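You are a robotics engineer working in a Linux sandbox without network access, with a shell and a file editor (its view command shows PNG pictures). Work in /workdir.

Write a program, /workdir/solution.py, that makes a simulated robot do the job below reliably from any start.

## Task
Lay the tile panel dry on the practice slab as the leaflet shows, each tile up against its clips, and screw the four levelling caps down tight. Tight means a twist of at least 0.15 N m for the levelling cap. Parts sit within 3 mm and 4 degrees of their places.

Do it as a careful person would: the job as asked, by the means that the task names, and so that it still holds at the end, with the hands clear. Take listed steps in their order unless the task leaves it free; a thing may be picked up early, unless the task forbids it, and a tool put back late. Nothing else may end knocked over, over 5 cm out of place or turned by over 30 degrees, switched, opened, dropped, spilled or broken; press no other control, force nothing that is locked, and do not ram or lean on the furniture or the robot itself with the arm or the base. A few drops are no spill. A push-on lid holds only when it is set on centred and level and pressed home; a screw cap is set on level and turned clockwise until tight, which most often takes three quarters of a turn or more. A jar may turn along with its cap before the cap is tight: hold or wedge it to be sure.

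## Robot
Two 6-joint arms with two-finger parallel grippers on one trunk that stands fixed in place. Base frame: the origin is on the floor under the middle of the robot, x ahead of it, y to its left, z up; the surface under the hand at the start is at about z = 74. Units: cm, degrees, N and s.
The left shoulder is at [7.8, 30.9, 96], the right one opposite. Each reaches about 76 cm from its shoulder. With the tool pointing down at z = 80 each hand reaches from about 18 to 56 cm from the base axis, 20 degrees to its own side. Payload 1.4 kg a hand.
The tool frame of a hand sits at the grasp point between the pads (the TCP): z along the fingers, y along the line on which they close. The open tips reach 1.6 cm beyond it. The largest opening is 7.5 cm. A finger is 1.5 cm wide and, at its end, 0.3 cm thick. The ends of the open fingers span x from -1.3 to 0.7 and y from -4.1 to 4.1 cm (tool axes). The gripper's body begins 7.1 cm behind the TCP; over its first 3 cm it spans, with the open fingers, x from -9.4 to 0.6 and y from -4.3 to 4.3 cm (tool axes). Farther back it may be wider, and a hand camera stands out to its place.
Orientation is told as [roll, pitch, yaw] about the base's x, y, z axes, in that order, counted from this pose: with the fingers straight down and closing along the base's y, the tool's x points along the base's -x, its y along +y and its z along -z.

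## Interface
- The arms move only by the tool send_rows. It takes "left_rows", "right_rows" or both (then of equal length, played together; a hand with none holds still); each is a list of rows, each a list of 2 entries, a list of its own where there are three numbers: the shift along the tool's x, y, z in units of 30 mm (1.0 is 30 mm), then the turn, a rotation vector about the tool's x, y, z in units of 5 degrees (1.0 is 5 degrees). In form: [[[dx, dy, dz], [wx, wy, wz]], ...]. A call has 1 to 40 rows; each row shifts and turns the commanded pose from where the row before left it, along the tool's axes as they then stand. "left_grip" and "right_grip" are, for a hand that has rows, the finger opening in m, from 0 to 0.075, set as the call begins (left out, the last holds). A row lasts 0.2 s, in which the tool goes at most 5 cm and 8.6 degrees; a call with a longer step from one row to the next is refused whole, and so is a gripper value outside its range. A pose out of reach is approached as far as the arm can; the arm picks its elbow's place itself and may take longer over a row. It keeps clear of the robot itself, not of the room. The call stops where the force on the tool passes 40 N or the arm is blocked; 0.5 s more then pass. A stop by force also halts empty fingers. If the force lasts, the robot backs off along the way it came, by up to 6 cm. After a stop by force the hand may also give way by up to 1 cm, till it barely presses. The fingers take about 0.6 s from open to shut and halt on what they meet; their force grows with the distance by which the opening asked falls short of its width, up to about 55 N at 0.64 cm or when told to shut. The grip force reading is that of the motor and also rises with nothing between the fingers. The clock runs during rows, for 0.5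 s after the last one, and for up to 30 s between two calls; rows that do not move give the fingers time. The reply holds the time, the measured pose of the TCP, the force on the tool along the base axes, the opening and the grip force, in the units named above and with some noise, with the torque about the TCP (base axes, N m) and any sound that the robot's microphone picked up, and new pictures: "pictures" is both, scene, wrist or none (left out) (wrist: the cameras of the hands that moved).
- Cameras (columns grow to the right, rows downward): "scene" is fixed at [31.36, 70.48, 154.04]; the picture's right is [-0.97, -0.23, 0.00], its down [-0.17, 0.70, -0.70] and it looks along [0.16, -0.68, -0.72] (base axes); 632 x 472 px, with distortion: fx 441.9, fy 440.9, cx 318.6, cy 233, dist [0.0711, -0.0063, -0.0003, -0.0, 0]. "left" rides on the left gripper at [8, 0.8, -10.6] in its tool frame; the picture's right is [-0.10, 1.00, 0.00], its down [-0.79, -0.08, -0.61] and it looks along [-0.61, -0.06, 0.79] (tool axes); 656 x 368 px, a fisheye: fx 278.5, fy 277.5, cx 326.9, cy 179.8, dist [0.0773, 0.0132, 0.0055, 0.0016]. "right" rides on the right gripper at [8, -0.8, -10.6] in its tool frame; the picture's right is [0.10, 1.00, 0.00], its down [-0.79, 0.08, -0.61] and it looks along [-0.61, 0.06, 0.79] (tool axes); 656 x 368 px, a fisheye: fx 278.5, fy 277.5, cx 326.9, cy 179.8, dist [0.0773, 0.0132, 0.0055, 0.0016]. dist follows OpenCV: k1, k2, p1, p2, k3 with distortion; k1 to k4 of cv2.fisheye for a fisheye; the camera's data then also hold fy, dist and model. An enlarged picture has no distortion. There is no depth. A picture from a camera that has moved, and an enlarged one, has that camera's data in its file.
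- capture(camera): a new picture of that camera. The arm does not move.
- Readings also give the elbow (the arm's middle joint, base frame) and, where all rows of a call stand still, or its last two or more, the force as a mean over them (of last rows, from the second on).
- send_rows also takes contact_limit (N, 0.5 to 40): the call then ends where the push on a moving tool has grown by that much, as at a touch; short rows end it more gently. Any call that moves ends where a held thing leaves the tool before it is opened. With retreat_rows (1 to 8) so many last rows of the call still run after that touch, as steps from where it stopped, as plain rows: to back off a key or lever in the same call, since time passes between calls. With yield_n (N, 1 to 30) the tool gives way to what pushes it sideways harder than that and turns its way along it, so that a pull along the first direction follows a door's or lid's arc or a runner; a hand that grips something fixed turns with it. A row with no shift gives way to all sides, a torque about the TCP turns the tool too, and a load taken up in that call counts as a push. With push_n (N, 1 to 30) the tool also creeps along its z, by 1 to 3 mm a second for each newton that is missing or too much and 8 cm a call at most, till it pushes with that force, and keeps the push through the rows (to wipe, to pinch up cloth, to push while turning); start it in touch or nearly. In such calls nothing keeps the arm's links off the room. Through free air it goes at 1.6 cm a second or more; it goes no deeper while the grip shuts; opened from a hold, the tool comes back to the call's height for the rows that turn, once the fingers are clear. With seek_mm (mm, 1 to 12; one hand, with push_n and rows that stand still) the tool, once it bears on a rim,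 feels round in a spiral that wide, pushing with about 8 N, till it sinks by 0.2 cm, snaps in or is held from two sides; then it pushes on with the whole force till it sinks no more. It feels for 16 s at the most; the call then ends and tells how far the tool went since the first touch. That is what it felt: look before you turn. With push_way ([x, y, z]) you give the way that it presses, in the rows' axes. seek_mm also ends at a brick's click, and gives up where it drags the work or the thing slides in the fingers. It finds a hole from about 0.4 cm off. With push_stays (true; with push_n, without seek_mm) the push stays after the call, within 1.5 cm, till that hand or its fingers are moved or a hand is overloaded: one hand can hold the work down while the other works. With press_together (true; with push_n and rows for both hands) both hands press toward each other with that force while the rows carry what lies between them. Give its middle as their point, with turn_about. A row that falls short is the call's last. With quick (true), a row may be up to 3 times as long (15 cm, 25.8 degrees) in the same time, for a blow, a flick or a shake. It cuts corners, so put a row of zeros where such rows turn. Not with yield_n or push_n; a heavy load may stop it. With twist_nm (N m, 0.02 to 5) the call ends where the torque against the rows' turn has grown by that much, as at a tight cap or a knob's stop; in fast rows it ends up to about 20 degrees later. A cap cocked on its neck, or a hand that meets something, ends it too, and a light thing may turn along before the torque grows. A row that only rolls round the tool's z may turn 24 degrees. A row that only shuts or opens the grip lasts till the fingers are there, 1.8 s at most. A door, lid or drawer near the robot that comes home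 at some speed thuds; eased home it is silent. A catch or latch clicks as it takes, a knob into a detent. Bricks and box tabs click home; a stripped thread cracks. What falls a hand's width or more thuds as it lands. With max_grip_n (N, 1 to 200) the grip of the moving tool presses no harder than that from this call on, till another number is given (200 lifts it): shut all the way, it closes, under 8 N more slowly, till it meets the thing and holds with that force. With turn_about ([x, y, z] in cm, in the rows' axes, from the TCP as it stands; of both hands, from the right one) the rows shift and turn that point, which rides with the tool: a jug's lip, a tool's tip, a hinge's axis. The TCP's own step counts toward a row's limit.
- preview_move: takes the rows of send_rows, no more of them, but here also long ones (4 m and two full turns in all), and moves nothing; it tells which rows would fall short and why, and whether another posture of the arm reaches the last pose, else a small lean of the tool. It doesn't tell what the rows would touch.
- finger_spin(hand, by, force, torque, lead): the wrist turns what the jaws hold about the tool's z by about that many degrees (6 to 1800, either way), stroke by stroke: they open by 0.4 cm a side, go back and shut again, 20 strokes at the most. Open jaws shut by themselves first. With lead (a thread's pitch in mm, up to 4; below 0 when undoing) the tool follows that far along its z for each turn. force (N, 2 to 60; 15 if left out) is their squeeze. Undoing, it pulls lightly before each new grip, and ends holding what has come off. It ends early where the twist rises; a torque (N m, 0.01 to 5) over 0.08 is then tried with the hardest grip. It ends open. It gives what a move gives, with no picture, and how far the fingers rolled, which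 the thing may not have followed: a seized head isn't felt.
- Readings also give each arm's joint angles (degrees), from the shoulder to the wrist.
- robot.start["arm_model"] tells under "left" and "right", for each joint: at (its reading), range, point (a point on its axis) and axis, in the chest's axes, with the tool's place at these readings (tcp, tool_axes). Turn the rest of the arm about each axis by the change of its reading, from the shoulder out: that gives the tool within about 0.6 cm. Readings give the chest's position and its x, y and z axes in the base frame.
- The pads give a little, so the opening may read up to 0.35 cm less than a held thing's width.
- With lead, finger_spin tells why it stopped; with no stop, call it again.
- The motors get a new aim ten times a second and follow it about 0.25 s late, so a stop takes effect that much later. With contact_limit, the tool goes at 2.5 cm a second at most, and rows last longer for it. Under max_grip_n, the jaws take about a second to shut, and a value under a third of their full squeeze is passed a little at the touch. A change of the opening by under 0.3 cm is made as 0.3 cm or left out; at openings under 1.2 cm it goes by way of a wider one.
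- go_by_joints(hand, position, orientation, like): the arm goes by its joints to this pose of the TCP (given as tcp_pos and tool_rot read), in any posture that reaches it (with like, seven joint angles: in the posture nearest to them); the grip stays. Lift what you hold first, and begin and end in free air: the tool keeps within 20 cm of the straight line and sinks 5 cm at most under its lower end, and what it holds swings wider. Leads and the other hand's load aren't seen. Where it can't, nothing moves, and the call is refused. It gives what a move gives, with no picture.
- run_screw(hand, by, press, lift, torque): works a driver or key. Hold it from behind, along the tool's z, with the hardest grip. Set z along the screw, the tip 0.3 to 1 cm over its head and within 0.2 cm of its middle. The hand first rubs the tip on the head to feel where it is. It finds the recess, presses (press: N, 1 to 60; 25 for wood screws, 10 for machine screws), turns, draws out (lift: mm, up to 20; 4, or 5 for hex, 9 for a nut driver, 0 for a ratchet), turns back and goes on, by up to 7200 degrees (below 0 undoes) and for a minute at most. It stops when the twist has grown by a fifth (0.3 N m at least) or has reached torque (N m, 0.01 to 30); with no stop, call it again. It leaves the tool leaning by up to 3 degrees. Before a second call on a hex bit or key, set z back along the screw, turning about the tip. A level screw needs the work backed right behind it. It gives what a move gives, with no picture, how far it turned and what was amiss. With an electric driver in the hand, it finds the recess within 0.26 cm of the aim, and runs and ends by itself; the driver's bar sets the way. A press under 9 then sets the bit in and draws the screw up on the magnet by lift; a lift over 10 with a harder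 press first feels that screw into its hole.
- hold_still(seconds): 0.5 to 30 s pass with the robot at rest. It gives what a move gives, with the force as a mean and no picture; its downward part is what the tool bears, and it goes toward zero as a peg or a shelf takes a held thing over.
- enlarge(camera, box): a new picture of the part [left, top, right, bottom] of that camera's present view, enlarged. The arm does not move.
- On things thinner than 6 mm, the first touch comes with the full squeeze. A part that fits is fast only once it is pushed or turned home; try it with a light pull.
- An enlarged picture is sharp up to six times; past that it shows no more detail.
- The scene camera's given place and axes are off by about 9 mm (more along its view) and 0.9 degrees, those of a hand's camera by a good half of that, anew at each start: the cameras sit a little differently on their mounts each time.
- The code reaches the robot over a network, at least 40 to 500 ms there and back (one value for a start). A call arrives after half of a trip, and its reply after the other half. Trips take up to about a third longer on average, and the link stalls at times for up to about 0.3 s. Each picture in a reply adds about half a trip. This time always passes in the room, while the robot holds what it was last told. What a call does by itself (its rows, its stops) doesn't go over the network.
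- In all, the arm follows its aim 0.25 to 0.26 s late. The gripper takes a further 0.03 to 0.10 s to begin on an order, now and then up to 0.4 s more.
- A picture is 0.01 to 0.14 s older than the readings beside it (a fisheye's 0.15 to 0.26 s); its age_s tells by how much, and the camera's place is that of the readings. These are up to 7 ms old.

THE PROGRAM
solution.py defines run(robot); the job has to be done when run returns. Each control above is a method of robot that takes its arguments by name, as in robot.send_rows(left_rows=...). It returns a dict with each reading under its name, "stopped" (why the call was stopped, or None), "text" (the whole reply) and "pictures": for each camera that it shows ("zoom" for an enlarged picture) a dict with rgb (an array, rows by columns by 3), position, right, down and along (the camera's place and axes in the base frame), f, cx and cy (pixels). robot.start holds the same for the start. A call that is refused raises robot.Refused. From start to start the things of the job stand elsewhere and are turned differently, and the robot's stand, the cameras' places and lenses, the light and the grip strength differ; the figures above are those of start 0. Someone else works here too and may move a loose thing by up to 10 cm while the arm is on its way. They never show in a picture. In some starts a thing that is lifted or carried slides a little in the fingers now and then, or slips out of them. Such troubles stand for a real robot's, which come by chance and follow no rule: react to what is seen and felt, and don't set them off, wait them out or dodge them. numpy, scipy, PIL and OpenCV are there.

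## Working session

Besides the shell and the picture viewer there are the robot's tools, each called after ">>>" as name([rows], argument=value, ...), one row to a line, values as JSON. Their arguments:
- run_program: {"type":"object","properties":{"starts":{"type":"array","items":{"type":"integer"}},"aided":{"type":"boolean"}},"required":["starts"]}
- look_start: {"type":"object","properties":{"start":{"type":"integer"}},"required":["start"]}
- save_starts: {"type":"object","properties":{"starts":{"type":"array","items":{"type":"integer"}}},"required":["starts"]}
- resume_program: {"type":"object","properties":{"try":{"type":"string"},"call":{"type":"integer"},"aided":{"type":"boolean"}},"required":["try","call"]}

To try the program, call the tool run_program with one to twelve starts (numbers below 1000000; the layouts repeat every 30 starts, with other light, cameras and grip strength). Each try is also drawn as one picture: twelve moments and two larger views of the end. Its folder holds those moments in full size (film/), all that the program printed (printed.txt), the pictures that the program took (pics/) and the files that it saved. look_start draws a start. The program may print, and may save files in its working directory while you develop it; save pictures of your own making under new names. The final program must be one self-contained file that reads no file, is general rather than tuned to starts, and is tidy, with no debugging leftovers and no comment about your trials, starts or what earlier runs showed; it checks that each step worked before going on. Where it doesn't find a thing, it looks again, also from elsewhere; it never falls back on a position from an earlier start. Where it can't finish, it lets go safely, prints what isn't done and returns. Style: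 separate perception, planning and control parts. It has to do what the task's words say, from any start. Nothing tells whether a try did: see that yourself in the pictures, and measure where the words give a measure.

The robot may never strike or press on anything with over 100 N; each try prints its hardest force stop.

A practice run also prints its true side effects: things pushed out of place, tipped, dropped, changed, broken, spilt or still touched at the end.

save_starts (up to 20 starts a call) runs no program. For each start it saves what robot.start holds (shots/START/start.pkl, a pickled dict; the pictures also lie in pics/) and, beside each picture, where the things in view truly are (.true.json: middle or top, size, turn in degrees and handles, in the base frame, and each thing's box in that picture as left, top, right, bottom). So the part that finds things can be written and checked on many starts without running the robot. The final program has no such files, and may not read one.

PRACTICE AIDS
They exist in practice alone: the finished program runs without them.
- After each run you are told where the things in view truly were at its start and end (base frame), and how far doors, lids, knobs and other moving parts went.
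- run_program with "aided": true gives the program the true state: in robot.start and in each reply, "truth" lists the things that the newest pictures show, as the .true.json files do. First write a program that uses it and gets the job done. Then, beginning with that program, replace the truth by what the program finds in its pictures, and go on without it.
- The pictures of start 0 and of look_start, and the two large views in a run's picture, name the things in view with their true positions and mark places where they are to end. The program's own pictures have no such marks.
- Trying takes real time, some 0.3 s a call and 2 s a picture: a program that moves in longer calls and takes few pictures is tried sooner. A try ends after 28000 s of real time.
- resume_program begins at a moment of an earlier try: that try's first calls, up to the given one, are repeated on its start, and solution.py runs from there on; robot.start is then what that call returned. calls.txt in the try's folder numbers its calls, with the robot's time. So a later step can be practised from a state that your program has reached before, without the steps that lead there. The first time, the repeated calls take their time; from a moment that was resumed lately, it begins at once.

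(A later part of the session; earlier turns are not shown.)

```bash
cd /workdir/dev; cat src/30_vision* src/40_arm*
```

```text
# =============================================================================
# Perception: pictures, and fitting the edges of a known shape to them
# =============================================================================

GLARE_WEIGHT = 0.5


def colour_space(colours):
    red, green, blue = np.moveaxis(np.maximum(colours, 0) + 0.04, -1, 0)
    return np.stack([np.log(red / green), np.log(blue / green), np.log((red + green + blue) / 3)], -1)


def likeness(blobs, colours):
    """From 0 to 1, how near the colours are to any of some blobs."""
    features = colour_space(colours)
    apart = np.min([(((features - np.float32(middle)) / np.float32(widths)) ** 2).sum(axis=-1)
                    for middle, widths in blobs], axis=0)
    return 1 / (1 + (apart / 6) ** 2)


class View:
    """One picture with its lens; its colours are given against the slab's grey."""

    def __init__(self, picture, grey):
        self.image = cv2.GaussianBlur(np.float32(picture["rgb"] / grey), (0, 0), 0.6)
        self.size = np.array(self.image.shape[1::-1])
        self.focal = np.array([picture["f"], picture.get("fy", picture["f"])])
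        self.centre = np.array([picture["cx"], picture["cy"]])
        self.bend = np.asarray(picture["dist"], float) if picture.get("model") == "fisheye" else None

    def project(self, points):
        """Pixels of points given in the camera's frame."""
        if self.bend is None:
            return points[..., :2] / np.maximum(points[..., 2:], 1e-3) * self.focal + self.centre
        aside = np.hypot(points[..., 0], points[..., 1])
        angle = np.arctan2(aside, points[..., 2])
        bent = angle * np.polyval([*self.bend[::-1], 1.0], angle * angle)
        return points[..., :2] * (bent / np.maximum(aside, 1e-9))[..., None] * self.focal + self.centre

    def rays(self, pixels):
        """Directions, in the camera's frame, in which the pixels look."""
        flat = (np.asarray(pixels, float) - self.centre) / self.focal
        if self.bend is None:
            return unit(np.concatenate([flat, np.ones_like(flat[..., :1])], -1))
        bent = angle = np.linalg.norm(flat, axis=-1, keepdims=True)
        for _ in range(8):
            angle = (angle + bent / np.polyval([*self.bend[::-1], 1.0], angle * angle)) / 2
        return np.concatenate([unit(flat) * np.sin(angle), np.cos(angle)], -1)

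    def shows(self, points, border=4):
        pixels = self.project(points)
        inside = ((pixels > border) & (pixels < self.size - 1 - border)).all(axis=-1)
        return inside & (unit(points)[..., 2] > 0.42)

    def colours(self, pixels):
        """Colours at a grid of pixels."""
        return cv2.remap(self.image, np.float32(pixels), None, cv2.INTER_LINEAR,
                         borderMode=cv2.BORDER_REPLICATE)


@dataclass
class Look:
    """The pictures taken from one place: a wide one first, then enlarged ones."""
    views: list
    eye: np.ndarray
    tool: np.ndarray
    opening: float
    anchored: bool = False

    def in_camera(self, points):
        return apply(inverse(self.eye), points)

    def behind_hand(self, points, margin):
        to_tool = inverse(self.tool)
        hand = hand_shape(round(self.opening, 1))
        return hand.hides(apply(to_tool, self.eye[:3, 3]), apply(to_tool, points), margin)

    def hidden(self, points, others):
        """Which points lie behind the hand or the other parts, or too close to them to tell."""
        result = self.behind_hand(points, 0.12)
        eye = self.eye[:3, 3]
        sight = unit(points - eye)
        for part in others:
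            shape, to_part = part.kind.shape, inverse(part.pose)
            centre = apply(part.pose, shape.centre) - eye
            near = centre @ centre - (sight @ centre) ** 2 < (shape.radius + 0.3) ** 2
            if near.any():
                result[near] |= shape.hides(apply(to_part, eye), apply(to_part, points[near]), 0.1)
        return result

    def sees(self, points):
        return self.views[0].shows(self.in_camera(points)) & ~self.behind_hand(points, 0.2)


def visible_edges(shape, placed, look, others):
    """The edge points of a shape that the camera should see, and which of them are its outline.

    Also gives the share of the outline that nothing else hides."""
    eye = apply(inverse(placed), look.eye[:3, 3])
    sight = unit(eye - shape.points)
    one, other = (sight * shape.one).sum(axis=1), (sight * shape.other).sum(axis=1)
    outline = ((one > 0) != (other > 0)) & ~shape.marked | (shape.owner < 0)
    crease = (np.minimum(one, other) > 0.15) & (((shape.one * shape.other).sum(axis=1) < 0.6) | shape.marked)
    index = np.flatnonzero(outline | crease)
    for i, solid in enumerate(shape.solids if len(shape.solids) > 1 else ()):
        foreign = shape.owner[index] != i
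        index = index[~(foreign & solid.crossed(eye, shape.points[index], 0.01))]
        beyond = shape.points[index] - 2 * shape.radius * sight[index]
        outline[index] &= ~((shape.owner[index] != i) & solid.crossed(eye, beyond))
    whole = max(1, outline[index].sum())
    if others is not None:
        index = index[~look.hidden(apply(placed, shape.points[index]), others)]
    return index, outline[index], whole


class Trace:
    """The edge points of a placed shape in one view, and what the picture holds across them.

    slope tells how many pixels each point moves outward for a twist of the shape; strength tells,
    for each point and each of the offsets, how much it looks like the shape's edge there.
    Points that a sharper view shows are left out. Where a part is sunk in the slab, its outline is the slab's rim.
    """

    def __init__(self, kind, placed, look, view, visible, reach, sharper=()):
        shape, (index, outline, _) = kind.shape, visible
        points = apply(placed, shape.points[index])
        shown = view.shows(look.in_camera(points))
        for other in sharper:
            shown &= ~other.shows(look.in_camera(points))
        self.index, self.outline, points = index[shown], outline[shown], points[shown]
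        self.count = len(self.index)
        if self.count == 0:
            return
        sunk = (points[:, 2] < 0) & over_slab(points) & (kind in (TRIM, CLIP))
        points[sunk, 2] = 0.0
        seen = look.in_camera(points)
        self.pixels = view.project(seen)
        flow = np.stack([view.project(seen + 1e-3 * axis) - self.pixels for axis in look.eye[:3, :3]], -1) / 1e-3
        along = unit(np.einsum("nij,nj->ni", flow, shape.along[self.index] @ placed[:3, :3].T))
        across = np.stack([-along[:, 1], along[:, 0]], 1)
        gain = np.einsum("ni,nij->nj", across, flow)
        outward = (shape.one + shape.other)[self.index] @ placed[:3, :3].T
        sign = np.where((gain * outward).sum(axis=1) < 0, -1.0, 1.0)[:, None]
        self.across, self.gain = across * sign, gain * sign
        free = self.gain - np.outer(self.gain[:, 2] * sunk, UP)
        self.slope = np.concatenate([free, np.radians(np.cross(points - placed[:3, 3], free))], 1)
        self.step = 0.5 if reach <= 4 else 1.0
        self._read(kind, view, along, reach)

    def _read(self, kind, view, along, reach):
        near, far = round(1 / self.step), round(2 / self.step)
        count = math.ceil(reach / self.step) + far
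        offsets = np.arange(-count, count + 1) * self.step
        line = self.pixels[:, None] + self.across[:, None] * offsets[:, None]
        profile = sum(view.colours(line + k * along[:, None]) for k in (-1, 0, 1)) / 3
        self.offsets = offsets[far:-far]
        inner, outer = profile[:, far - near:-far - near], profile[:, far + near:near - far]
        self.contrast = np.linalg.norm(inner - outer, axis=-1)
        relative = self.contrast / (np.linalg.norm(inner + outer, axis=-1) / 2 + 0.25)
        alike = likeness(kind.colours, profile)
        inside, outside = alike[:, :-2 * far], alike[:, 2 * far:]
        if kind.sort == "slab":
            plausible = inside * ((inner - outer).sum(axis=-1) > 0)
        else:
            inside = np.maximum(inside, GLARE_WEIGHT * likeness(kind.glare, profile[:, :-2 * far]))
            plausible = np.where(self.outline[:, None], (0.15 + 0.85 * inside) * (1 - 0.7 * outside),
                                 0.5 * np.minimum(inside, outside))
        self.strength = plausible * relative ** 2 / (relative ** 2 + 0.07 ** 2)

    def matches(self, expected, tolerance):
        """For each point the offset and the strength of the best edge near where it is expected."""
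        before, at, after = self.contrast[:, :-2], self.contrast[:, 1:-1], self.contrast[:, 2:]
        strength = self.strength[:, 1:-1] * (at >= before) * (at > after)
        nearness = np.exp(-0.5 * ((self.offsets[1:-1] - expected[:, None]) / tolerance) ** 2)
        best = np.arange(self.count), np.argmax(strength * nearness * np.sqrt(at), axis=1)
        bend = np.minimum(before[best] - 2 * at[best] + after[best], -1e-6)
        between = np.clip(0.5 * (before[best] - after[best]) / bend, -0.5, 0.5)
        return self.offsets[1:-1][best[1]] + between * self.step, strength[best]


@dataclass
class Fit:
    """agreement: the share of the visible outline that the picture bears out;
    seen: the share of the whole outline that is visible."""
    pose: np.ndarray
    spread: np.ndarray
    agreement: float
    seen: float

    def holds(self, agreement=0.6, seen=0.25):
        return self.agreement >= agreement and self.seen >= seen


def search_twist(trace, spread, offset, information, doubt):
    """The twist that brings most edge points onto edges.

    Twists are drawn from the spread; the best of them are pulled in on ever sharper edges."""
    rows = np.arange(0, trace.count, 1 + trace.count // 160)
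    slope = trace.slope[rows]
    twists = np.random.default_rng(0).standard_normal((1200, 6)) @ np.linalg.cholesky(spread).T
    twists[0] = 0

    def read(table):
        cells = np.rint((twists @ slope.T - trace.offsets[0]) / trace.step).astype(int) + 1
        return np.pad(table, ((0, 0), (1, 1)))[np.arange(len(rows)), cells.clip(0, table.shape[1] + 1)]

    def ranked(support):
        penalty = 0.003 * (((twists + offset) @ information) * (twists + offset)).sum(axis=1)
        return twists[np.argsort(penalty - read(support).mean(axis=1))]

    for blur, kept in zip(np.geomspace(max(doubt / 3, 1.2), 0.8, 4), (40, 24, 12, 6)):
        apart = trace.offsets[:, None] - trace.offsets
        bell = np.exp(-0.5 * (apart / blur) ** 2) * trace.step
        mass = trace.strength[rows] @ bell
        pull = trace.strength[rows] @ (bell * apart) / (mass + 1e-3)
        support = np.tanh(mass / 2)
        twists = ranked(support)[:kept]
        for _ in range(3):
            weighted = slope.T * read(support)[:, None] / (4 * blur ** 2)
            push = np.einsum("kin,kn->ki", weighted, read(pull)) * 1.4 - (twists + offset) @ information
            twists = twists + np.linalg.solve(weighted @ slope + information, push[..., None])[..., 0]
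    return ranked(support)[0]


def refine_twist(kind, traces, offset, information, tolerance):
    """The twist that fits the nearest edges best, with its spread and the share of edges that bear it out.

    Blur and rounded edges make an outline look a little wider or narrower; that is fitted too."""
    outline = np.concatenate([trace.outline for trace in traces])
    pixels_per_cm = np.concatenate([np.linalg.norm(trace.gain, axis=1) for trace in traces])
    slope = np.c_[np.concatenate([trace.slope for trace in traces]), outline * np.hypot(0.3, 0.012 * pixels_per_cm)]
    noise = np.hypot(0.35, 0.015 * pixels_per_cm)
    found = [trace.matches(np.zeros(trace.count), tolerance * 1.5) for trace in traces]
    offsets, strength = (np.concatenate(column) for column in zip(*found))
    prior, usual = linalg.block_diag(information, 1.0), np.r_[-offset, kind.growth / 0.33]
    twist = np.r_[np.zeros(6), usual[6]]
    for _ in range(5):
        misfit = (offsets - slope @ twist) / (noise * tolerance)
        weights = strength / (1 + misfit ** 2) ** 2 / noise ** 2 / 3
        total = prior + slope.T @ (slope * weights[:, None])
        twist = np.linalg.solve(total, slope.T @ (weights * offsets) + prior @ usual)
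    support = (np.abs(offsets - slope @ twist) < 2.2 * noise) & (strength > 0.12)
    weights = np.where(outline, 1.0, min(0.3, 0.2 * outline.sum() / max(1, (~outline).sum())))
    return twist[:6], np.linalg.inv(total)[:6, :6], float(support @ weights / max(weights.sum(), 1))


def fit_shape(kind, guess, spread, look, others=(), scope=1.0):
    """Fits a kind's shape to the pictures, from a guess at its pose with that spread.

    others are the parts that may hide it; with None, not even the hand can.
    scope is the share of the spread that is searched for the best edges."""
    information, placed = np.linalg.inv(spread), guess

    def traces(views, reach):
        visible = visible_edges(kind.shape, placed, look, others)
        found = [Trace(kind, placed, look, view, visible, reach, views[i + 1:]) for i, view in enumerate(views)]
        return [trace for trace in found if trace.count], visible[2]

    def searched(view, doubted):
        for trace in traces([view], 1)[0]:
            doubt = np.sqrt(np.einsum("ni,ij,nj->n", trace.slope, doubted, trace.slope).mean())
            if doubt > 0.8 and trace.count >= 8:
                trace = traces([view], min(3 * doubt + 2, 40))[0][0]
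                return moved(placed, search_twist(trace, doubted, twist_between(guess, placed), information, doubt))
        return placed

    for scale in (scope, 0.35 * scope):
        placed = searched(look.views[0], spread * scale ** 2)
    for views in [look.views[:1]] + [look.views] * (len(look.views) > 1):
        for tolerance in (3.0, 1.8, 1.5):
            found, whole = traces(views, min(4, 2 * tolerance))
            if sum(trace.count for trace in found) < 8:
                return Fit(guess, spread, 0.0, 0.0)
            twist, narrowed, agreement = refine_twist(kind, found, twist_between(guess, placed), information, tolerance)
            placed = moved(placed, twist)
        if len(views) < len(look.views):
            placed = searched(look.views[-1], np.linalg.inv(information + np.linalg.inv(narrowed) / 6))
    return Fit(placed, narrowed, agreement, sum(trace.outline.sum() for trace in found) / whole)


# =============================================================================
# Perception: where an arm really is, learnt from its pictures of the slab and of its own fingers
# =============================================================================

UPPER_ARM, FOREARM, ELBOW_BEND = 26.4, math.hypot(6.0, 24.5), math.degrees(math.atan2(6.0, 24.5))
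SHOULDER_OFFSET, WRIST_LINK, TOOL_OFFSET = 2.0, 7.4, np.array([4.4, 0.0, 16.63])
LOWEST_JOINTS = np.array([-148.0, -88.0, 31.0, -88.0, 2.0, -118.0])
HIGHEST_JOINTS = np.array([173.0, 118.0, 175.0, 88.0, 178.0, 118.0])


class Linkage:
    """An arm's joints as its motors tell them, in the robot's base frame."""

    def __init__(self, side, chest):
        self.side = side
        self.shoulder = np.asarray(chest) + (6.0, 30.0 * side, 0.0)
        self.flange = np.array([[1, 0, 0], [0, 0, -side], [0, side, 0]], float)

    def chain(self, joints):
        """The points of shoulder, elbow, forearm's end and wrist, and the tool's pose."""
        swing = turn(UP * -self.side * joints[0])
        pitches = np.radians(np.cumsum(joints[1:4]) - (0, ELBOW_BEND, 0))
        links = np.stack([np.sin(pitches), np.zeros(3), np.cos(pitches)], 1) * [[UPPER_ARM], [FOREARM], [WRIST_LINK]]
        points = self.shoulder + np.cumsum(np.vstack([X_AXIS * SHOULDER_OFFSET, links]), axis=0) @ swing.T
        rotation = (swing @ turn(Y_AXIS * sum(joints[1:4])) @ turn(X_AXIS * -self.side * joints[4])
                    @ turn(Y_AXIS * joints[5]) @ self.flange)
        return points, pose(points[3] + rotation @ TOOL_OFFSET, rotation)

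    def tool(self, joints):
        return self.chain(joints)[1]

    def joints(self, tools):
        """The joint angles for poses of the tool. Beyond reach the elbow's angle runs out of range."""
        x, y, z = np.moveaxis(tools[..., :3, 3] - tools[..., :3, :3] @ TOOL_OFFSET - self.shoulder, -1, 0)
        swing = np.arctan2(y, x)
        east, north, up = np.moveaxis(tools[..., :3, :3], (-2, -1), (0, 1))
        outward, sideways = east * np.cos(swing) + north * np.sin(swing), north * np.cos(swing) - east * np.sin(swing)
        roll = np.arccos(np.clip(-self.side * sideways[2], -1, 1))
        pitch = np.arctan2(outward[2], up[2]) % (2 * np.pi)
        across = outward * np.cos(pitch) - up * np.sin(pitch)
        out = np.hypot(x, y) - SHOULDER_OFFSET - WRIST_LINK * np.sin(pitch)
        rise = z - WRIST_LINK * np.cos(pitch)
        cosine = (out * out + rise * rise - UPPER_ARM ** 2 - FOREARM ** 2) / (2 * UPPER_ARM * FOREARM)
        bend = np.arccos(np.clip(cosine, -1, 1))
        lift = np.arctan2(out, rise) - np.arctan2(FOREARM * np.sin(bend), UPPER_ARM + FOREARM * np.cos(bend))
        elbow = bend + math.radians(ELBOW_BEND)
        return np.degrees(np.stack([-self.side * swing, lift, elbow - 2 * np.maximum(0, cosine - 1), pitch - lift - elbow,
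                                    roll, self.side * np.arctan2(across[1], across[0])], -1))

    def levers(self, joints):
        """The lever with which the hand's weight turns each joint."""
        points, tool = self.chain(joints)
        weight = points[3] + 7.0 * tool[:3, 2]
        swing = turn(UP * -self.side * joints[0])
        out = (weight - points[:3]) @ swing[:, 0]
        aside = self.side * (weight - points[3]) @ swing[:, 1]
        return np.array([0.0, out[0] - 40.0, out[1] - 25.0, out[2], aside, 0.0])


class Calibration:
    """A Kalman filter over the errors of one arm: where its readings put the tool in the work frame.

    The state holds the joints' offsets, their play, their sag under the hand's weight, the shift
    and lean of the whole arm, the camera's seat on the hand, and a passing rest in the joints and
    in the tool's position that fades as the arm moves on.
    """

    OFFSET, PLAY, SAG, MOUNT, SEAT = (slice(i, i + 6) for i in range(0, 30, 6))
    REST, JOINT_REST, TOOL_REST = slice(30, 39), slice(30, 36), slice(36, 39)
    REST_SIGMAS = np.array([0.09, 0.02, 0.02, 0.08, 0.04, 0.05, 0.025, 0.025, 0.025])

    def __init__(self, linkage, camera_in_tool):
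        self.linkage, self.camera_in_tool = linkage, camera_in_tool
        self.base = pose((0, 0, -SLAB_Z_IN_BASE))
        self.state = np.zeros(39)
        self.state[self.OFFSET] = (0, 0.8, -0.3, 0, 0, 0)
        self.state[self.PLAY] = (0.22, 0.06, 0.02, 0.05, 0.15, 0.13)
        self.state[self.SAG] = (0, 0.004, 0, 0.045, 0.02, 0)
        self.state[self.MOUNT] = (0, 0, -0.4, 0, -0.9, 0)
        self.spread = np.diag(np.concatenate([
            (2.6, 1.0, 1.0, 2.2, 2.0, 2.5), [0.04] * 6, (1e-4, 0.008, 0.008, 0.02, 0.03, 1e-4),
            (2.5, 2.5, 0.5, 0.3, 0.5, 1e-4), [0.6] * 3, [0.45] * 3, self.REST_SIGMAS]) ** 2)

    def _true_joints(self, joints, slack, state):
        return (joints + state[self.OFFSET] + state[self.JOINT_REST] - state[self.PLAY] * slack
                + state[self.SAG] * self.linkage.levers(joints))

    def _mount(self, state):
        shoulder = pose(self.linkage.shoulder)
        return shifted(self.base @ moved(shoulder, state[self.MOUNT]) @ inverse(shoulder), state[self.TOOL_REST])

    def tool(self, joints, slack, state=None):
        """The tool's pose for these readings; slack tells, from -1 to 1, which way each joint trails."""
        state = self.state if state is None else state
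        return self._mount(state) @ self.linkage.tool(self._true_joints(joints, slack, state))

    def camera(self, state=None):
        """The camera's pose in the tool frame."""
        return moved(self.camera_in_tool, (self.state if state is None else state)[self.SEAT])

    def rough_joints(self, tools):
        return self.linkage.joints(inverse(self._mount(self.state)) @ tools) - self.state[self.OFFSET]

    def joints(self, tool):
        """The readings at which the tool stands at this pose, with each joint amid its play."""
        rough = self.rough_joints(tool)
        return 2 * rough + self.state[self.OFFSET] - self._true_joints(rough, 0.0, self.state)

    @property
    def play(self):
        return np.maximum(self.state[self.PLAY], 0.01)

    def travel(self, change):
        """Lets the passing rest fade after the joints have turned by that much."""
        fade = np.ones(39)
        fade[self.JOINT_REST] = np.exp(-0.05 - np.abs(change) / 1.5)
        fade[self.TOOL_REST] = math.exp(-0.02 - np.abs(change).max() / 20)
        self.state *= fade
        self.spread *= np.outer(fade, fade)
        self.spread[self.REST, self.REST] += np.diag((1 - fade[self.REST] ** 2) * self.REST_SIGMAS ** 2)

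    def unsettle(self, factor):
        self.spread[self.REST, self.REST] += np.diag(self.REST_SIGMAS ** 2) * factor

    def learn(self, shows, measure, doubt):
        """Learns from a fit. shows(state) is the pose at which a thing should be seen;
        measure(pose, spread) fits it, or gives None; doubt is the spread of one picture alone."""
        slope, expected = derivative(shows, self.state), shows(self.state)
        spread = slope @ self.spread @ slope.T + doubt
        fit = measure(expected, spread)
        if fit is None:
            return None
        misfit = twist_between(expected, fit.pose)
        surprise = misfit @ np.linalg.solve(spread, misfit) / 20
        if surprise > 1:
            self.unsettle(surprise)
            spread = slope @ self.spread @ slope.T + doubt * surprise
        gain = self.spread @ slope.T @ np.linalg.inv(spread)
        self.state = self.state + gain @ misfit
        self.state += gain @ (slope @ gain @ misfit - twist_between(expected, shows(self.state)))
        self.spread = self.spread - gain @ (spread - fit.spread) @ gain.T
        return fit
```

```bash
cd /workdir/dev; cat src/50_search* src/55_scene*
```

```text
# =============================================================================
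# Perception: finding the slab and the parts in a picture
# =============================================================================

class TopView:
    """A picture redrawn as seen from above on a level plane; rows run along x, columns along y."""

    def __init__(self, look, low, high, z, cell):
        self.low, self.cell, self.z = np.asarray(low, float), cell, z
        xs, ys = (np.arange(a, b, cell) for a, b in zip(low, high))
        points = np.stack(np.meshgrid(xs, ys, [z], indexing="ij"), -1)[:, :, 0]
        self.colours = look.views[0].colours(look.views[0].project(look.in_camera(points)))
        coarse = points[1::3, 1::3]
        seen = np.float32(look.sees(coarse.reshape(-1, 3)).reshape(coarse.shape[:2]))
        self.seen = cv2.resize(seen, points.shape[1::-1], interpolation=cv2.INTER_NEAREST)

    def mean(self, values, half, yaw, centre=(0.0, 0.0), hole=None):
        """At each cell the mean of the values over a turned oblong, and the share of it that is seen."""
        reach = math.ceil((math.hypot(*half) + math.hypot(*centre)) / self.cell)
        cells = np.stack(np.mgrid[-reach:reach + 1, -reach:reach + 1], -1) * self.cell
        local = np.abs(cells @ turn(UP * yaw)[:2, :2] - centre)
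        kernel = np.float32((local <= half).all(axis=-1) & ((local > hole).any(axis=-1) if hole else True))
        kernel /= kernel.sum()
        share = cv2.filter2D(self.seen, -1, kernel, borderType=cv2.BORDER_CONSTANT)
        total = cv2.filter2D(np.float32(values) * self.seen, -1, kernel, borderType=cv2.BORDER_CONSTANT)
        return total / np.maximum(share, 0.02), share

    def peaks(self, scores, yaws, apart, least, count):
        """The best places, as flat poses, from one map of scores for each yaw."""
        best, turned = np.max(scores, axis=0), np.argmax(scores, axis=0)
        tops = np.argwhere((best == ndimage.maximum_filter(best, round(apart / self.cell) * 2 + 1)) & (best > least))
        tops = sorted(map(tuple, tops), key=lambda cell: -best[cell])[:count]
        return [flat_pose((*(self.low + np.array(cell) * self.cell), self.z), yaws[turned[cell]]) for cell in tops]


def slab_guesses(look):
    """Where a bright, even oblong of the slab's size shows; the look is in the base's axes."""
    top = TopView(look, (15, -50), (85, 50), 0.0, 0.6)
    bright = np.log(top.colours[..., 2] + 0.1)
    yaws, scores = np.arange(-24, 25, 4), []
    inner, outer = np.array(SLAB_HALF) - 0.5, np.array(SLAB_HALF) + 2.0
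    for yaw in yaws:
        inside, share = top.mean(bright, inner, yaw)
        scatter = np.sqrt(np.maximum(top.mean(bright ** 2, inner, yaw)[0] - inside ** 2, 0))
        around, _ = top.mean(bright, outer, yaw, hole=SLAB_HALF)
        scores.append((inside - around - scatter) * np.minimum(share / 0.6, 1))
    return top.peaks(scores, yaws, 3.0, 0.05, 3)


def slab_grey(picture, look, slab):
    """The colour of the slab's top in a picture."""
    across, along = np.meshgrid(np.linspace(-7, 7, 15), np.linspace(-13, 13, 27))
    points = apply(slab, np.stack([across.ravel(), along.ravel(), np.zeros(across.size)], 1))
    pixels = look.views[0].project(look.in_camera(points[look.sees(points)])).round().astype(int)
    return np.median(picture["rgb"][pixels[:, 1], pixels[:, 0]], axis=0) if len(pixels) > 30 else None


class Eye:
    """A hand's camera with what has been learnt about it and its arm."""

    def __init__(self, linkage, picture, tool_as_read):
        axes = np.stack([picture["right"], picture["down"], picture["along"]], 1)
        camera = pose(picture["position"], Rotation.from_matrix(axes).as_matrix())
        self.calibration = Calibration(linkage, inverse(tool_as_read) @ camera)
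        self.grey, self.knows_slab = np.full(3, 170.0), False
        self.joints = self.slack = None

    def look(self, pictures, joints, slack, opening):
        self.joints, self.slack = joints, slack
        return self._update(Look([View(picture, self.grey) for picture in pictures], None, None, opening))

    def _update(self, look):
        look.tool = self.calibration.tool(self.joints, self.slack)
        look.eye = look.tool @ self.calibration.camera()
        return look

    def find_slab(self, picture, joints, slack, opening):
        """Searches the picture for the slab and, if it is there, makes it the work frame."""
        calibration, fits = self.calibration, []
        look = self.look([picture], joints, slack, opening)
        for guess in slab_guesses(look):
            grey = slab_grey(picture, look, guess)
            if grey is not None:
                trial = Look([View(picture, grey)], look.eye, look.tool, opening)
                fit = fit_shape(SLAB, guess, spread_of(1.2, 3.0), trial)
                fits.append((fit_shape(SLAB, fit.pose, spread_of(0.4, 1.0), trial), grey))
        fits = [(fit, grey) for fit, grey in fits if fit.holds(0.7, 0.45)]
        if not fits:
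            return
        fit, self.grey = max(fits, key=lambda pair: pair[0].agreement * pair[0].seen)
        base, seen_at = calibration.base, inverse(look.eye) @ fit.pose
        calibration.base = inverse(flat_pose((*fit.pose[:2, 3], 0.0), yaw_of(fit.pose))) @ base
        look = self.look([picture], joints, slack, opening)
        self.knows_slab = self.learn_from_slab(look, (), look.eye @ seen_at)
        if not self.knows_slab:
            calibration.base = base

    def learn_from_slab(self, look, parts, found=None):
        """Corrects the calibration, and the look with it, by where the slab shows."""
        calibration = self.calibration

        def shows(state):
            return look.eye @ inverse(calibration.tool(self.joints, self.slack, state) @ calibration.camera(state))

        def measure(guess, spread):
            if found is not None:
                guess, spread = found, spread_of(0.3, 1.0)
            fit = fit_shape(SLAB, guess, spread, look, parts)
            if fit.seen > 0.08 and fit.agreement < 0.85:
                wider = fit_shape(SLAB, guess, spread + spread_of(0.3, 0.5), look, parts)
                if wider.agreement > fit.agreement + 0.1:
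                    fit = wider
            return fit if fit.holds(0.6, 0.08) else None

        doubt = spread_of(0.02, 0.04)
        fit = calibration.learn(shows, measure, doubt)
        self.last = fit  # DEV
        if fit is not None:
            look.eye = inverse(fit.pose) @ look.eye
            look.tool = look.eye @ inverse(calibration.camera())
        return fit is not None

    def learn_from_fingers(self, look):
        """Corrects the camera's seat by where the open fingers show."""
        def measure(guess, spread):
            fingers = open_fingers(look.opening)
            fits = [fit_shape(fingers, shifted(guess, look.eye[:3, 2] * depth), spread, look, None)
                    for depth in (0.0, -1.0, 1.0)]
            fit = max(fits, key=lambda fit: fit.agreement)
            return fit if fit.holds(0.85) else None

        fit = self.calibration.learn(lambda state: look.eye @ inverse(self.calibration.camera(state)), measure,
                                     spread_of(0.01, 0.05))
        self.last = fit  # DEV
        self._update(look)
        return fit is not None


WORK_AREA = np.array([(-22.5, -58.0), (23.0, 56.0)])
FARTHEST_SIGHT, FARTHEST_CHECK = 48.0, 33.0
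FOUND = []  # DEV
RESTING_TURNS = {"tile": [(0, 0, 0)], "trim": [(0, 0, 0), (90, 0, 0)]}
LEANING_TURNS = {"tile": [(0, roll, 0) for roll in (25, -25, 48, -48, 72, -72)] + [(22, 0, 0), (-22, 0, 0)],
                 "trim": [(45, 0, 0), (-45, 0, 0)]}
COMPASS = np.array(ring(1.0, 0.0))[:, :2]
SURE_CREDIT = 0.75


def colour_match(part, look, others, glare=False):
    """How well the colours suit the part where it should show, and the share of it that shows."""
    points, normals = part.kind.shape.skin
    points = apply(part.pose, points)
    facing = (unit(look.eye[:3, 3] - points) * (normals @ part.pose[:3, :3].T)).sum(axis=1)
    points, facing = points[facing > 0], facing[facing > 0]
    view, seen = look.views[0], look.in_camera(points)
    weights = facing * (view.shows(seen) & ~look.hidden(points, others))
    alike = likeness(part.kind.colours + part.kind.glare * glare, view.colours(view.project(seen)[None])[0])
    return float(alike @ weights / max(weights.sum(), 1e-6)), float(weights.sum() / facing.sum())


def sight_spread(look, point, across, along, turns):
    """A spread that is widest along the line of sight to a point."""
    sight = unit(point - look.eye[:3, 3])
    spread = spread_of(across, turns)
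    spread[:3, :3] += np.outer(sight, sight) * along ** 2
    return spread


def leant(kind, guess, leans):
    """A pose turned about the part's middle by each of some rotation vectors, in the part's axes."""
    return [guess @ turned_about(np.eye(4), lean, kind.shape.centre) for lean in leans]


def flat_guesses(kind, look):
    """Poses at which a tile or a trim may lie, from where its colour fills an oblong of its size.
    For each such patch the level poses come first, then the leaning ones."""
    half = kind.shape.corners.max(axis=0)
    low = np.maximum(WORK_AREA[0] - 5, look.eye[:2, 3] - 36)
    high = np.minimum(WORK_AREA[1], look.eye[:2, 3] + 36)
    top = TopView(look, low, high, BOARD_Z + min(half[2], 0.5 + half[:2].min() / 5), 0.3)
    alike, scores = likeness(kind.colours, top.colours), []
    yaws = np.arange(0, 180, 9 if kind.sort == "tile" else 4)
    for yaw in yaws:
        inside, share = top.mean(alike, half[:2], yaw)
        around, _ = top.mean(alike, half[:2] + 1.2, yaw, hole=tuple(half[:2] + 0.5))
        scores.append((inside - 0.8 * around) * np.minimum(share / 0.6, 1))
    for guess in top.peaks(scores, yaws, 1.2, 0.25, 8):
        guess[2, 3], sight = BOARD_Z, guess[:3, 3] - look.eye[:3, 3]
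        poses = [shifted(guess, sight * rise / sight[2]) for rise in ((1.0, 2.0) if over_slab(guess[:3, 3], 1.0) else (0.0, -1.2))]
        level = [p for upright in poses for p in leant(kind, upright, RESTING_TURNS[kind.sort])]
        leaning = leant(kind, shifted(poses[0], sight * 0.7 / sight[2]), LEANING_TURNS[kind.sort])
        yield ([(p, sight_spread(look, p[:3, 3], 0.4, 0.8, turns)) for p in level for turns in ((2, 2, 3), (9, 9, 4))],
               [(p, sight_spread(look, p[:3, 3], 0.6, 1.2, (9, 9, 5))) for p in leaning])


@functools.cache
def attitudes(kind):
    """Rotations in which a clip or a cap may rest, with a penalty for the less common ones."""
    spins = np.arange(0, 180, 15) if kind is CLIP else [0]
    leans = (0, 18, 34, 65, 90, 110) if kind is CLIP else (0, 18, 36, 65, 99, 180)
    rows = [(turn(UP * way) @ turn(X_AXIS * lean) @ turn(UP * spin), 0.04 * (lean > 0) + 0.03 * (lean > 40))
            for lean in leans for way in (range(0, 360, 20) if lean % 180 else [0]) for spin in spins]
    return columns(rows)


def blobs(kind, look, known):
    """The sight lines of each patch of a kind's colour that no known part explains."""
    view = look.views[0]
    pixels = np.argwhere(ndimage.binary_opening(likeness(kind.colours, view.image) > 0.4))[:, ::-1]
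    rays = view.rays(pixels) @ look.eye[:3, :3].T
    ranges = (BOARD_Z - look.eye[2, 3]) / np.minimum(rays[:, 2], -1e-3)
    points = look.eye[:3, 3] + rays * ranges[:, None]
    fresh = ((points[:, :2] > WORK_AREA[0]) & (points[:, :2] < WORK_AREA[1] + 3)).all(axis=1) & (ranges < FARTHEST_SIGHT)
    fresh[fresh] = ~look.hidden(points[fresh] + 3 * rays[fresh], known)
    mask = np.zeros(view.image.shape[:2], bool)
    mask[pixels[fresh, 1], pixels[fresh, 0]] = True
    labels = ndimage.label(mask)[0][pixels[:, 1], pixels[:, 0]]
    areas = np.bincount(labels, (ranges / view.focal[0]) ** 2)
    for label in np.flatnonzero((areas > 4) & (areas < 45)):
        patch = rays[labels == label]
        if label and areas[label] < 19:
            yield patch
        if label and areas[label] > 15:
            along = (patch - patch.mean(axis=0)) @ np.linalg.svd(patch - patch.mean(axis=0), full_matrices=False)[2][0]
            yield from np.array_split(patch[np.argsort(along)], max(2, round(areas[label] / 12)))


def lump_guesses(kind, look, known):
    """Poses at which a clip or a cap may rest, from how well their outlines suit a patch of colour."""
    rotations, penalties = attitudes(kind)
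    corners = (kind.shape.corners - kind.shape.centre) @ rotations.transpose(0, 2, 1)
    for rays in blobs(kind, look, known):
        sight = unit(rays.mean(axis=0))
        plane = np.linalg.svd(sight[None])[2][1:]
        rough = (BOARD_Z + 1.0 - look.eye[2, 3]) / sight[2]
        patch = (rays @ plane.T / (rays @ sight)[:, None] @ COMPASS.T).max(axis=0) + 0.3 / look.views[0].focal[0]
        outlines = (corners @ plane.T / (1 + corners @ sight / rough)[..., None] @ COMPASS.T).max(axis=1)
        sizes = np.clip(outlines.mean(axis=1) / patch.mean(), rough - 2.5, rough + 2.5)
        misfits = patch * sizes[:, None] - outlines
        shifts = misfits @ COMPASS / (len(COMPASS) / 2)
        costs = np.sqrt(((misfits - shifts @ COMPASS.T) ** 2).mean(axis=1)) + penalties + 0.02 * np.abs(sizes - rough)
        upright, lying = np.flatnonzero(penalties == 0), np.flatnonzero(rotations[:, 2, 2] < 0.1)
        guesses = []
        for i in dict.fromkeys([*upright[np.argsort(costs[upright])[:2]], *np.argsort(costs)[:4], *lying[np.argsort(costs[lying])[:2]]]):
            centre = look.eye[:3, 3] + sight * sizes[i] + shifts[i] @ plane
            turns = (7, 7, 7) if penalties[i] else (2, 2, 7)
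            guesses.append((pose(centre - rotations[i] @ kind.shape.centre, rotations[i]),
                            sight_spread(look, centre, 0.2, 0.8, turns)))
        yield guesses, []


def unrest(part, others):
    """A penalty for a pose in which a part can hardly be at rest: afloat, sunk in or out of balance."""
    points = apply(part.pose, np.r_[part.kind.shape.skin[0], part.kind.shape.corners])
    lean, near = lean_of(part.pose), [other for other in others if norm(other.centre - part.centre) < 12]
    props = np.min([thing.distance(points) for thing in [Part(SLAB, np.eye(4)), *near]], axis=0)
    if over_slab(points).any() or props.min() < 0.3:
        gaps = np.minimum(props, np.maximum(points[:, 2] - BOARD_Z, np.minimum(points[:, 2] - TABLE_Z, 0)))
        borne = points[gaps < max(gaps.min(), 0) + 0.4] - part.centre
        fault = abs(gaps.min()) + max(-(borne[:, :2] @ COMPASS.T).max(axis=0).min(), 0) / 2
    else:
        fault = min(abs(points[:, 2].min() - level) for level in ((TABLE_Z,) if 8 < lean < 50 else (TABLE_Z, BOARD_Z)))
    on_edge = part.kind is TRIM and 0.35 < abs(part.pose[2, 1]) < 0.94
    return 0.04 * (lean > 8) + 0.1 * on_edge + min(0.25 * max(0.0, fault - 0.3) ** 2, 0.3)


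def settle(part):
    """Refines the pose of a part that seems to lie flat on something by taking it that it does."""
    axes = part.pose[:3, :3].T * np.sign(part.pose[2, :3])[:, None]
    lean = turn_between(axes[axes[:, 2].argmax()], UP)
    if norm(lean) > 5:
        return
    corners = apply(turned_about(part.pose, lean, part.centre), part.kind.shape.corners)
    levels = (0.0, TILE_THICKNESS) if over_slab(part.centre) else (TABLE_Z, BOARD_Z)
    drop = min(np.array(levels) - corners[:, 2].min(), key=abs)
    spread = spread_at(part.spread, part.centre - part.pose[:3, 3])
    gain = spread[:, 2:5] @ np.linalg.inv(spread[2:5, 2:5] + np.diag([0.15 + max(0.0, abs(drop) - 0.5), 0.4, 0.4]) ** 2)
    twist = gain @ (drop, *lean[:2])
    part.pose = shifted(turned_about(part.pose, twist[3:], part.centre), twist[:3])


def find_in_hand(kind, guess, look, others):
    """The pose of a held part, if it shows, and whether the part has slid from where it was thought to be.
    The pads leave it little room but to shift and turn between them; the plainest account that fits is taken."""
    usual = (1.0, 0.8, 1.0) if kind is TRIM else (1.5, 3.0, 1.5)
    turned = (1.5, 12, 1.5) if kind.sort in ("trim", "tile") else (8, 15, 5)
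    fits = []
    for shifts, turns in ((0.2, 0.09, 0.15), usual), ((0.6, 0.12, 0.5), usual), ((0.7, 0.12, 0.7), turned):
        spread = spread_at(spread_of(shifts, turns, look.tool[:3, :3]), guess[:3, 3] - look.tool[:3, 3])
        fit = fit_shape(kind, guess, spread, look, others)
        if not fits or fit.holds(max(fits[-1].agreement + 0.1, 0.62), 0.2):
            fits.append(fit)
        if fits[-1].agreement > 0.82:
            break
    return fits[-1].pose if fits[-1].holds(0.6, 0.2) else None, len(fits) > 1


def overlap(one, other):
    return other.distance(apply(one.pose, one.kind.shape.skin[0])).min() < -0.45 or norm(one.centre - other.centre) < (
        0.8 if TRIM in (one.kind, other.kind) else 2.0)


@dataclass
class Letdown:
    """A try at a part that has come to nothing: where the part seemed to be, and how which hand went for it."""
    kind: Kind
    centre: np.ndarray
    hand: str
    tool: np.ndarray


class Scene:
    """The parts, as far as they have been seen, and those that are not where they were thought to be."""

    def __init__(self):
        self.parts, self.missing, self.letdowns = [], [], []

    def others(self, part):
        return [other for other in self.parts if other is not part]

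    def lose(self, part):
        self.parts = self.others(part)
        self.missing.append(part)

    def letdowns_at(self, part):
        return [letdown for letdown in self.letdowns if letdown.kind is part.kind and norm(letdown.centre - part.centre) < 1.5]

    def standing(self, part):
        """How far a part is believed in: by its looks, less the tries at it that came to nothing."""
        return 2.0 if part.placed else part.credit - 0.05 * len(self.letdowns_at(part))

    def lacking(self, standing=-math.inf):
        return [kind for kind, count in STOCK.items()
                if sum(part.kind is kind and self.standing(part) >= standing for part in self.parts) < count]

    @staticmethod
    def judge(kind, guess, spread, look, others, least_shown=0.35, scope=1.0, glare=True):
        """Fits a part. Its credit tells how well edges and colours bear it out; it has none if too little shows."""
        fit = fit_shape(kind, guess, spread, look, others, scope)
        part = Part(kind, fit.pose, fit.spread)
        colour, shown = colour_match(part, look, others, glare)
        part.credit = fit.agreement * min(1.0, 0.3 + colour) * (min(fit.seen, shown) > least_shown)
        return part

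    def _best_of(self, kind, guesses, look, others):
        trials = [self.judge(kind, guess, spread, look, others, 0.55, glare=False) for guess, spread in guesses]
        for trial in trials:
            trial.credit -= unrest(trial, others)
        return max(trials, key=lambda trial: trial.credit)

    def _take_up(self, found):
        """Takes up a part that has been found, unless one that is believed in more lies there."""
        rivals = [part for part in self.parts if overlap(found, part)]
        if all(found.credit > self.standing(part) + 0.2 * (part.kind is not found.kind) for part in rivals):
            part = next((part for part in rivals if part.kind is found.kind), found)
            part.pose, part.spread, part.credit = found.pose, found.spread, found.credit
            self.parts = [other for other in self.parts if other not in rivals] + [part]
            settle(part)

    def search(self, kind, look):
        """Takes up the parts of a kind that show and are not known yet, or not for sure."""
        def known():
            return [part for part in self.parts if part.kind is not kind or self.standing(part) >= SURE_CREDIT]

        for likely, unlikely in lump_guesses(kind, look, known()) if kind in (CLIP, CAP) else flat_guesses(kind, look):
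            others = known()
            if any(overlap(Part(kind, likely[0][0]), part) for part in others if part.kind is kind):
                continue
            best = self._best_of(kind, likely, look, others)
            if unlikely and best.credit < 0.85 and colour_match(best, look, others)[0] > 0.5:
                best = max(best, self._best_of(kind, unlikely, look, others), key=lambda trial: trial.credit)
            inside = ((best.centre[:2] > WORK_AREA[0]) & (best.centre[:2] < WORK_AREA[1])).all()
            FOUND.append(best)  # DEV
            if inside and best.credit > (0.4 if kind in (CLIP, CAP) else 0.6):
                self._take_up(best)
        ranked = sorted((part for part in self.parts if part.kind is kind), key=self.standing, reverse=True)
        self.parts = [part for part in self.parts if part not in ranked[STOCK[kind]:]]

    def measure(self, part, starts, looks, least_shown):
        """Fits a part to some looks together. Each start is a guess, its spread and the share of that to be
        searched; a later one has to fit clearly better. Gives the best fit and its credit in each look."""
        others, best, best_credits, best_score = self.others(part), None, None, -math.inf
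        for guess, spread, scope in starts:
            trial, credits = Part(part.kind, guess, spread), []
            for look in looks:
                step = self.judge(part.kind, trial.pose, trial.spread + spread_of(0.03, 0.2), look, others, least_shown, scope)
                credits.append(step.credit)
                trial = step if step.credit > 0.6 else trial
            score = np.mean(credits) - unrest(trial, others)
            if score > best_score + 0.07:
                best, best_credits, best_score = trial, credits, score
            if best_score > 0.8:
                break
        return best, best_credits

    def recheck(self, part, look):
        """Measures a known part again, if the look shows it well enough. Gives False if it is plainly gone."""
        others = self.others(part)
        colour, shown = colour_match(part, look, others)
        if norm(part.centre - look.eye[:3, 3]) > FARTHEST_CHECK or shown < 0.45:
            return True
        starts = [(part.pose, part.spread + spread, 1.0) for spread in (spread_of(0.14, 0.8), spread_of(0.5, 5.0))]
        trial, (credit,) = self.measure(part, starts, [look], 0.2)
        credit -= unrest(trial, others)
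        if credit > min(SURE_CREDIT, part.credit) - 0.08:
            part.pose, part.spread = trial.pose, trial.spread
            settle(part)
        part.credit += (credit - part.credit) * 0.6
        return part.credit > 0.3 and (credit > 0.4 or colour > 0.45)

    def refine(self, part, guess, level, looks):
        """Measures a part by some close looks, searching ever farther from a guess. Several looks are
        first tried on a pose in which it lies level. Gives the credits of the looks that show it."""
        depth = 0.4 if part.kind is CAP else 0.06
        starts = [(level, spread_of((0.2, 0.2, depth), (0.2, 0.2, 1.5)), 1.0)] * (len(looks) > 1)
        starts += [(guess, spread_of(0.25, 2.5), scope) for scope in (0.3, 1.0)]
        starts += [(leaning, spread_of(0.5, 5.0), 1.0)
                   for leaning in leant(part.kind, guess, [(roll, 0, 0) for roll in ((0, 45, -45, 90) if part.kind is TRIM else (0,))])]
        trial, credits = self.measure(part, starts, looks, 0.25)
        if max(credits) > 0.6:
            part.pose, part.spread = trial.pose, trial.spread
        return [credit for credit in credits if credit > 0.6]

    def is_gone(self, part, look):
        """Whether a look plainly shows other colours where a part should be."""
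        colour, shown = colour_match(part, look, self.others(part), glare=True)
        return shown > 0.3 and colour < 0.4

    def update(self, look):
        """Measures the loose parts in view, and searches for what is gone, lacking or in doubt."""
        for part in [part for part in self.parts if not part.placed and not self.recheck(part, look)]:
            self.lose(part)
        for kind in self.lacking(SURE_CREDIT):
            self.search(kind, look)
```

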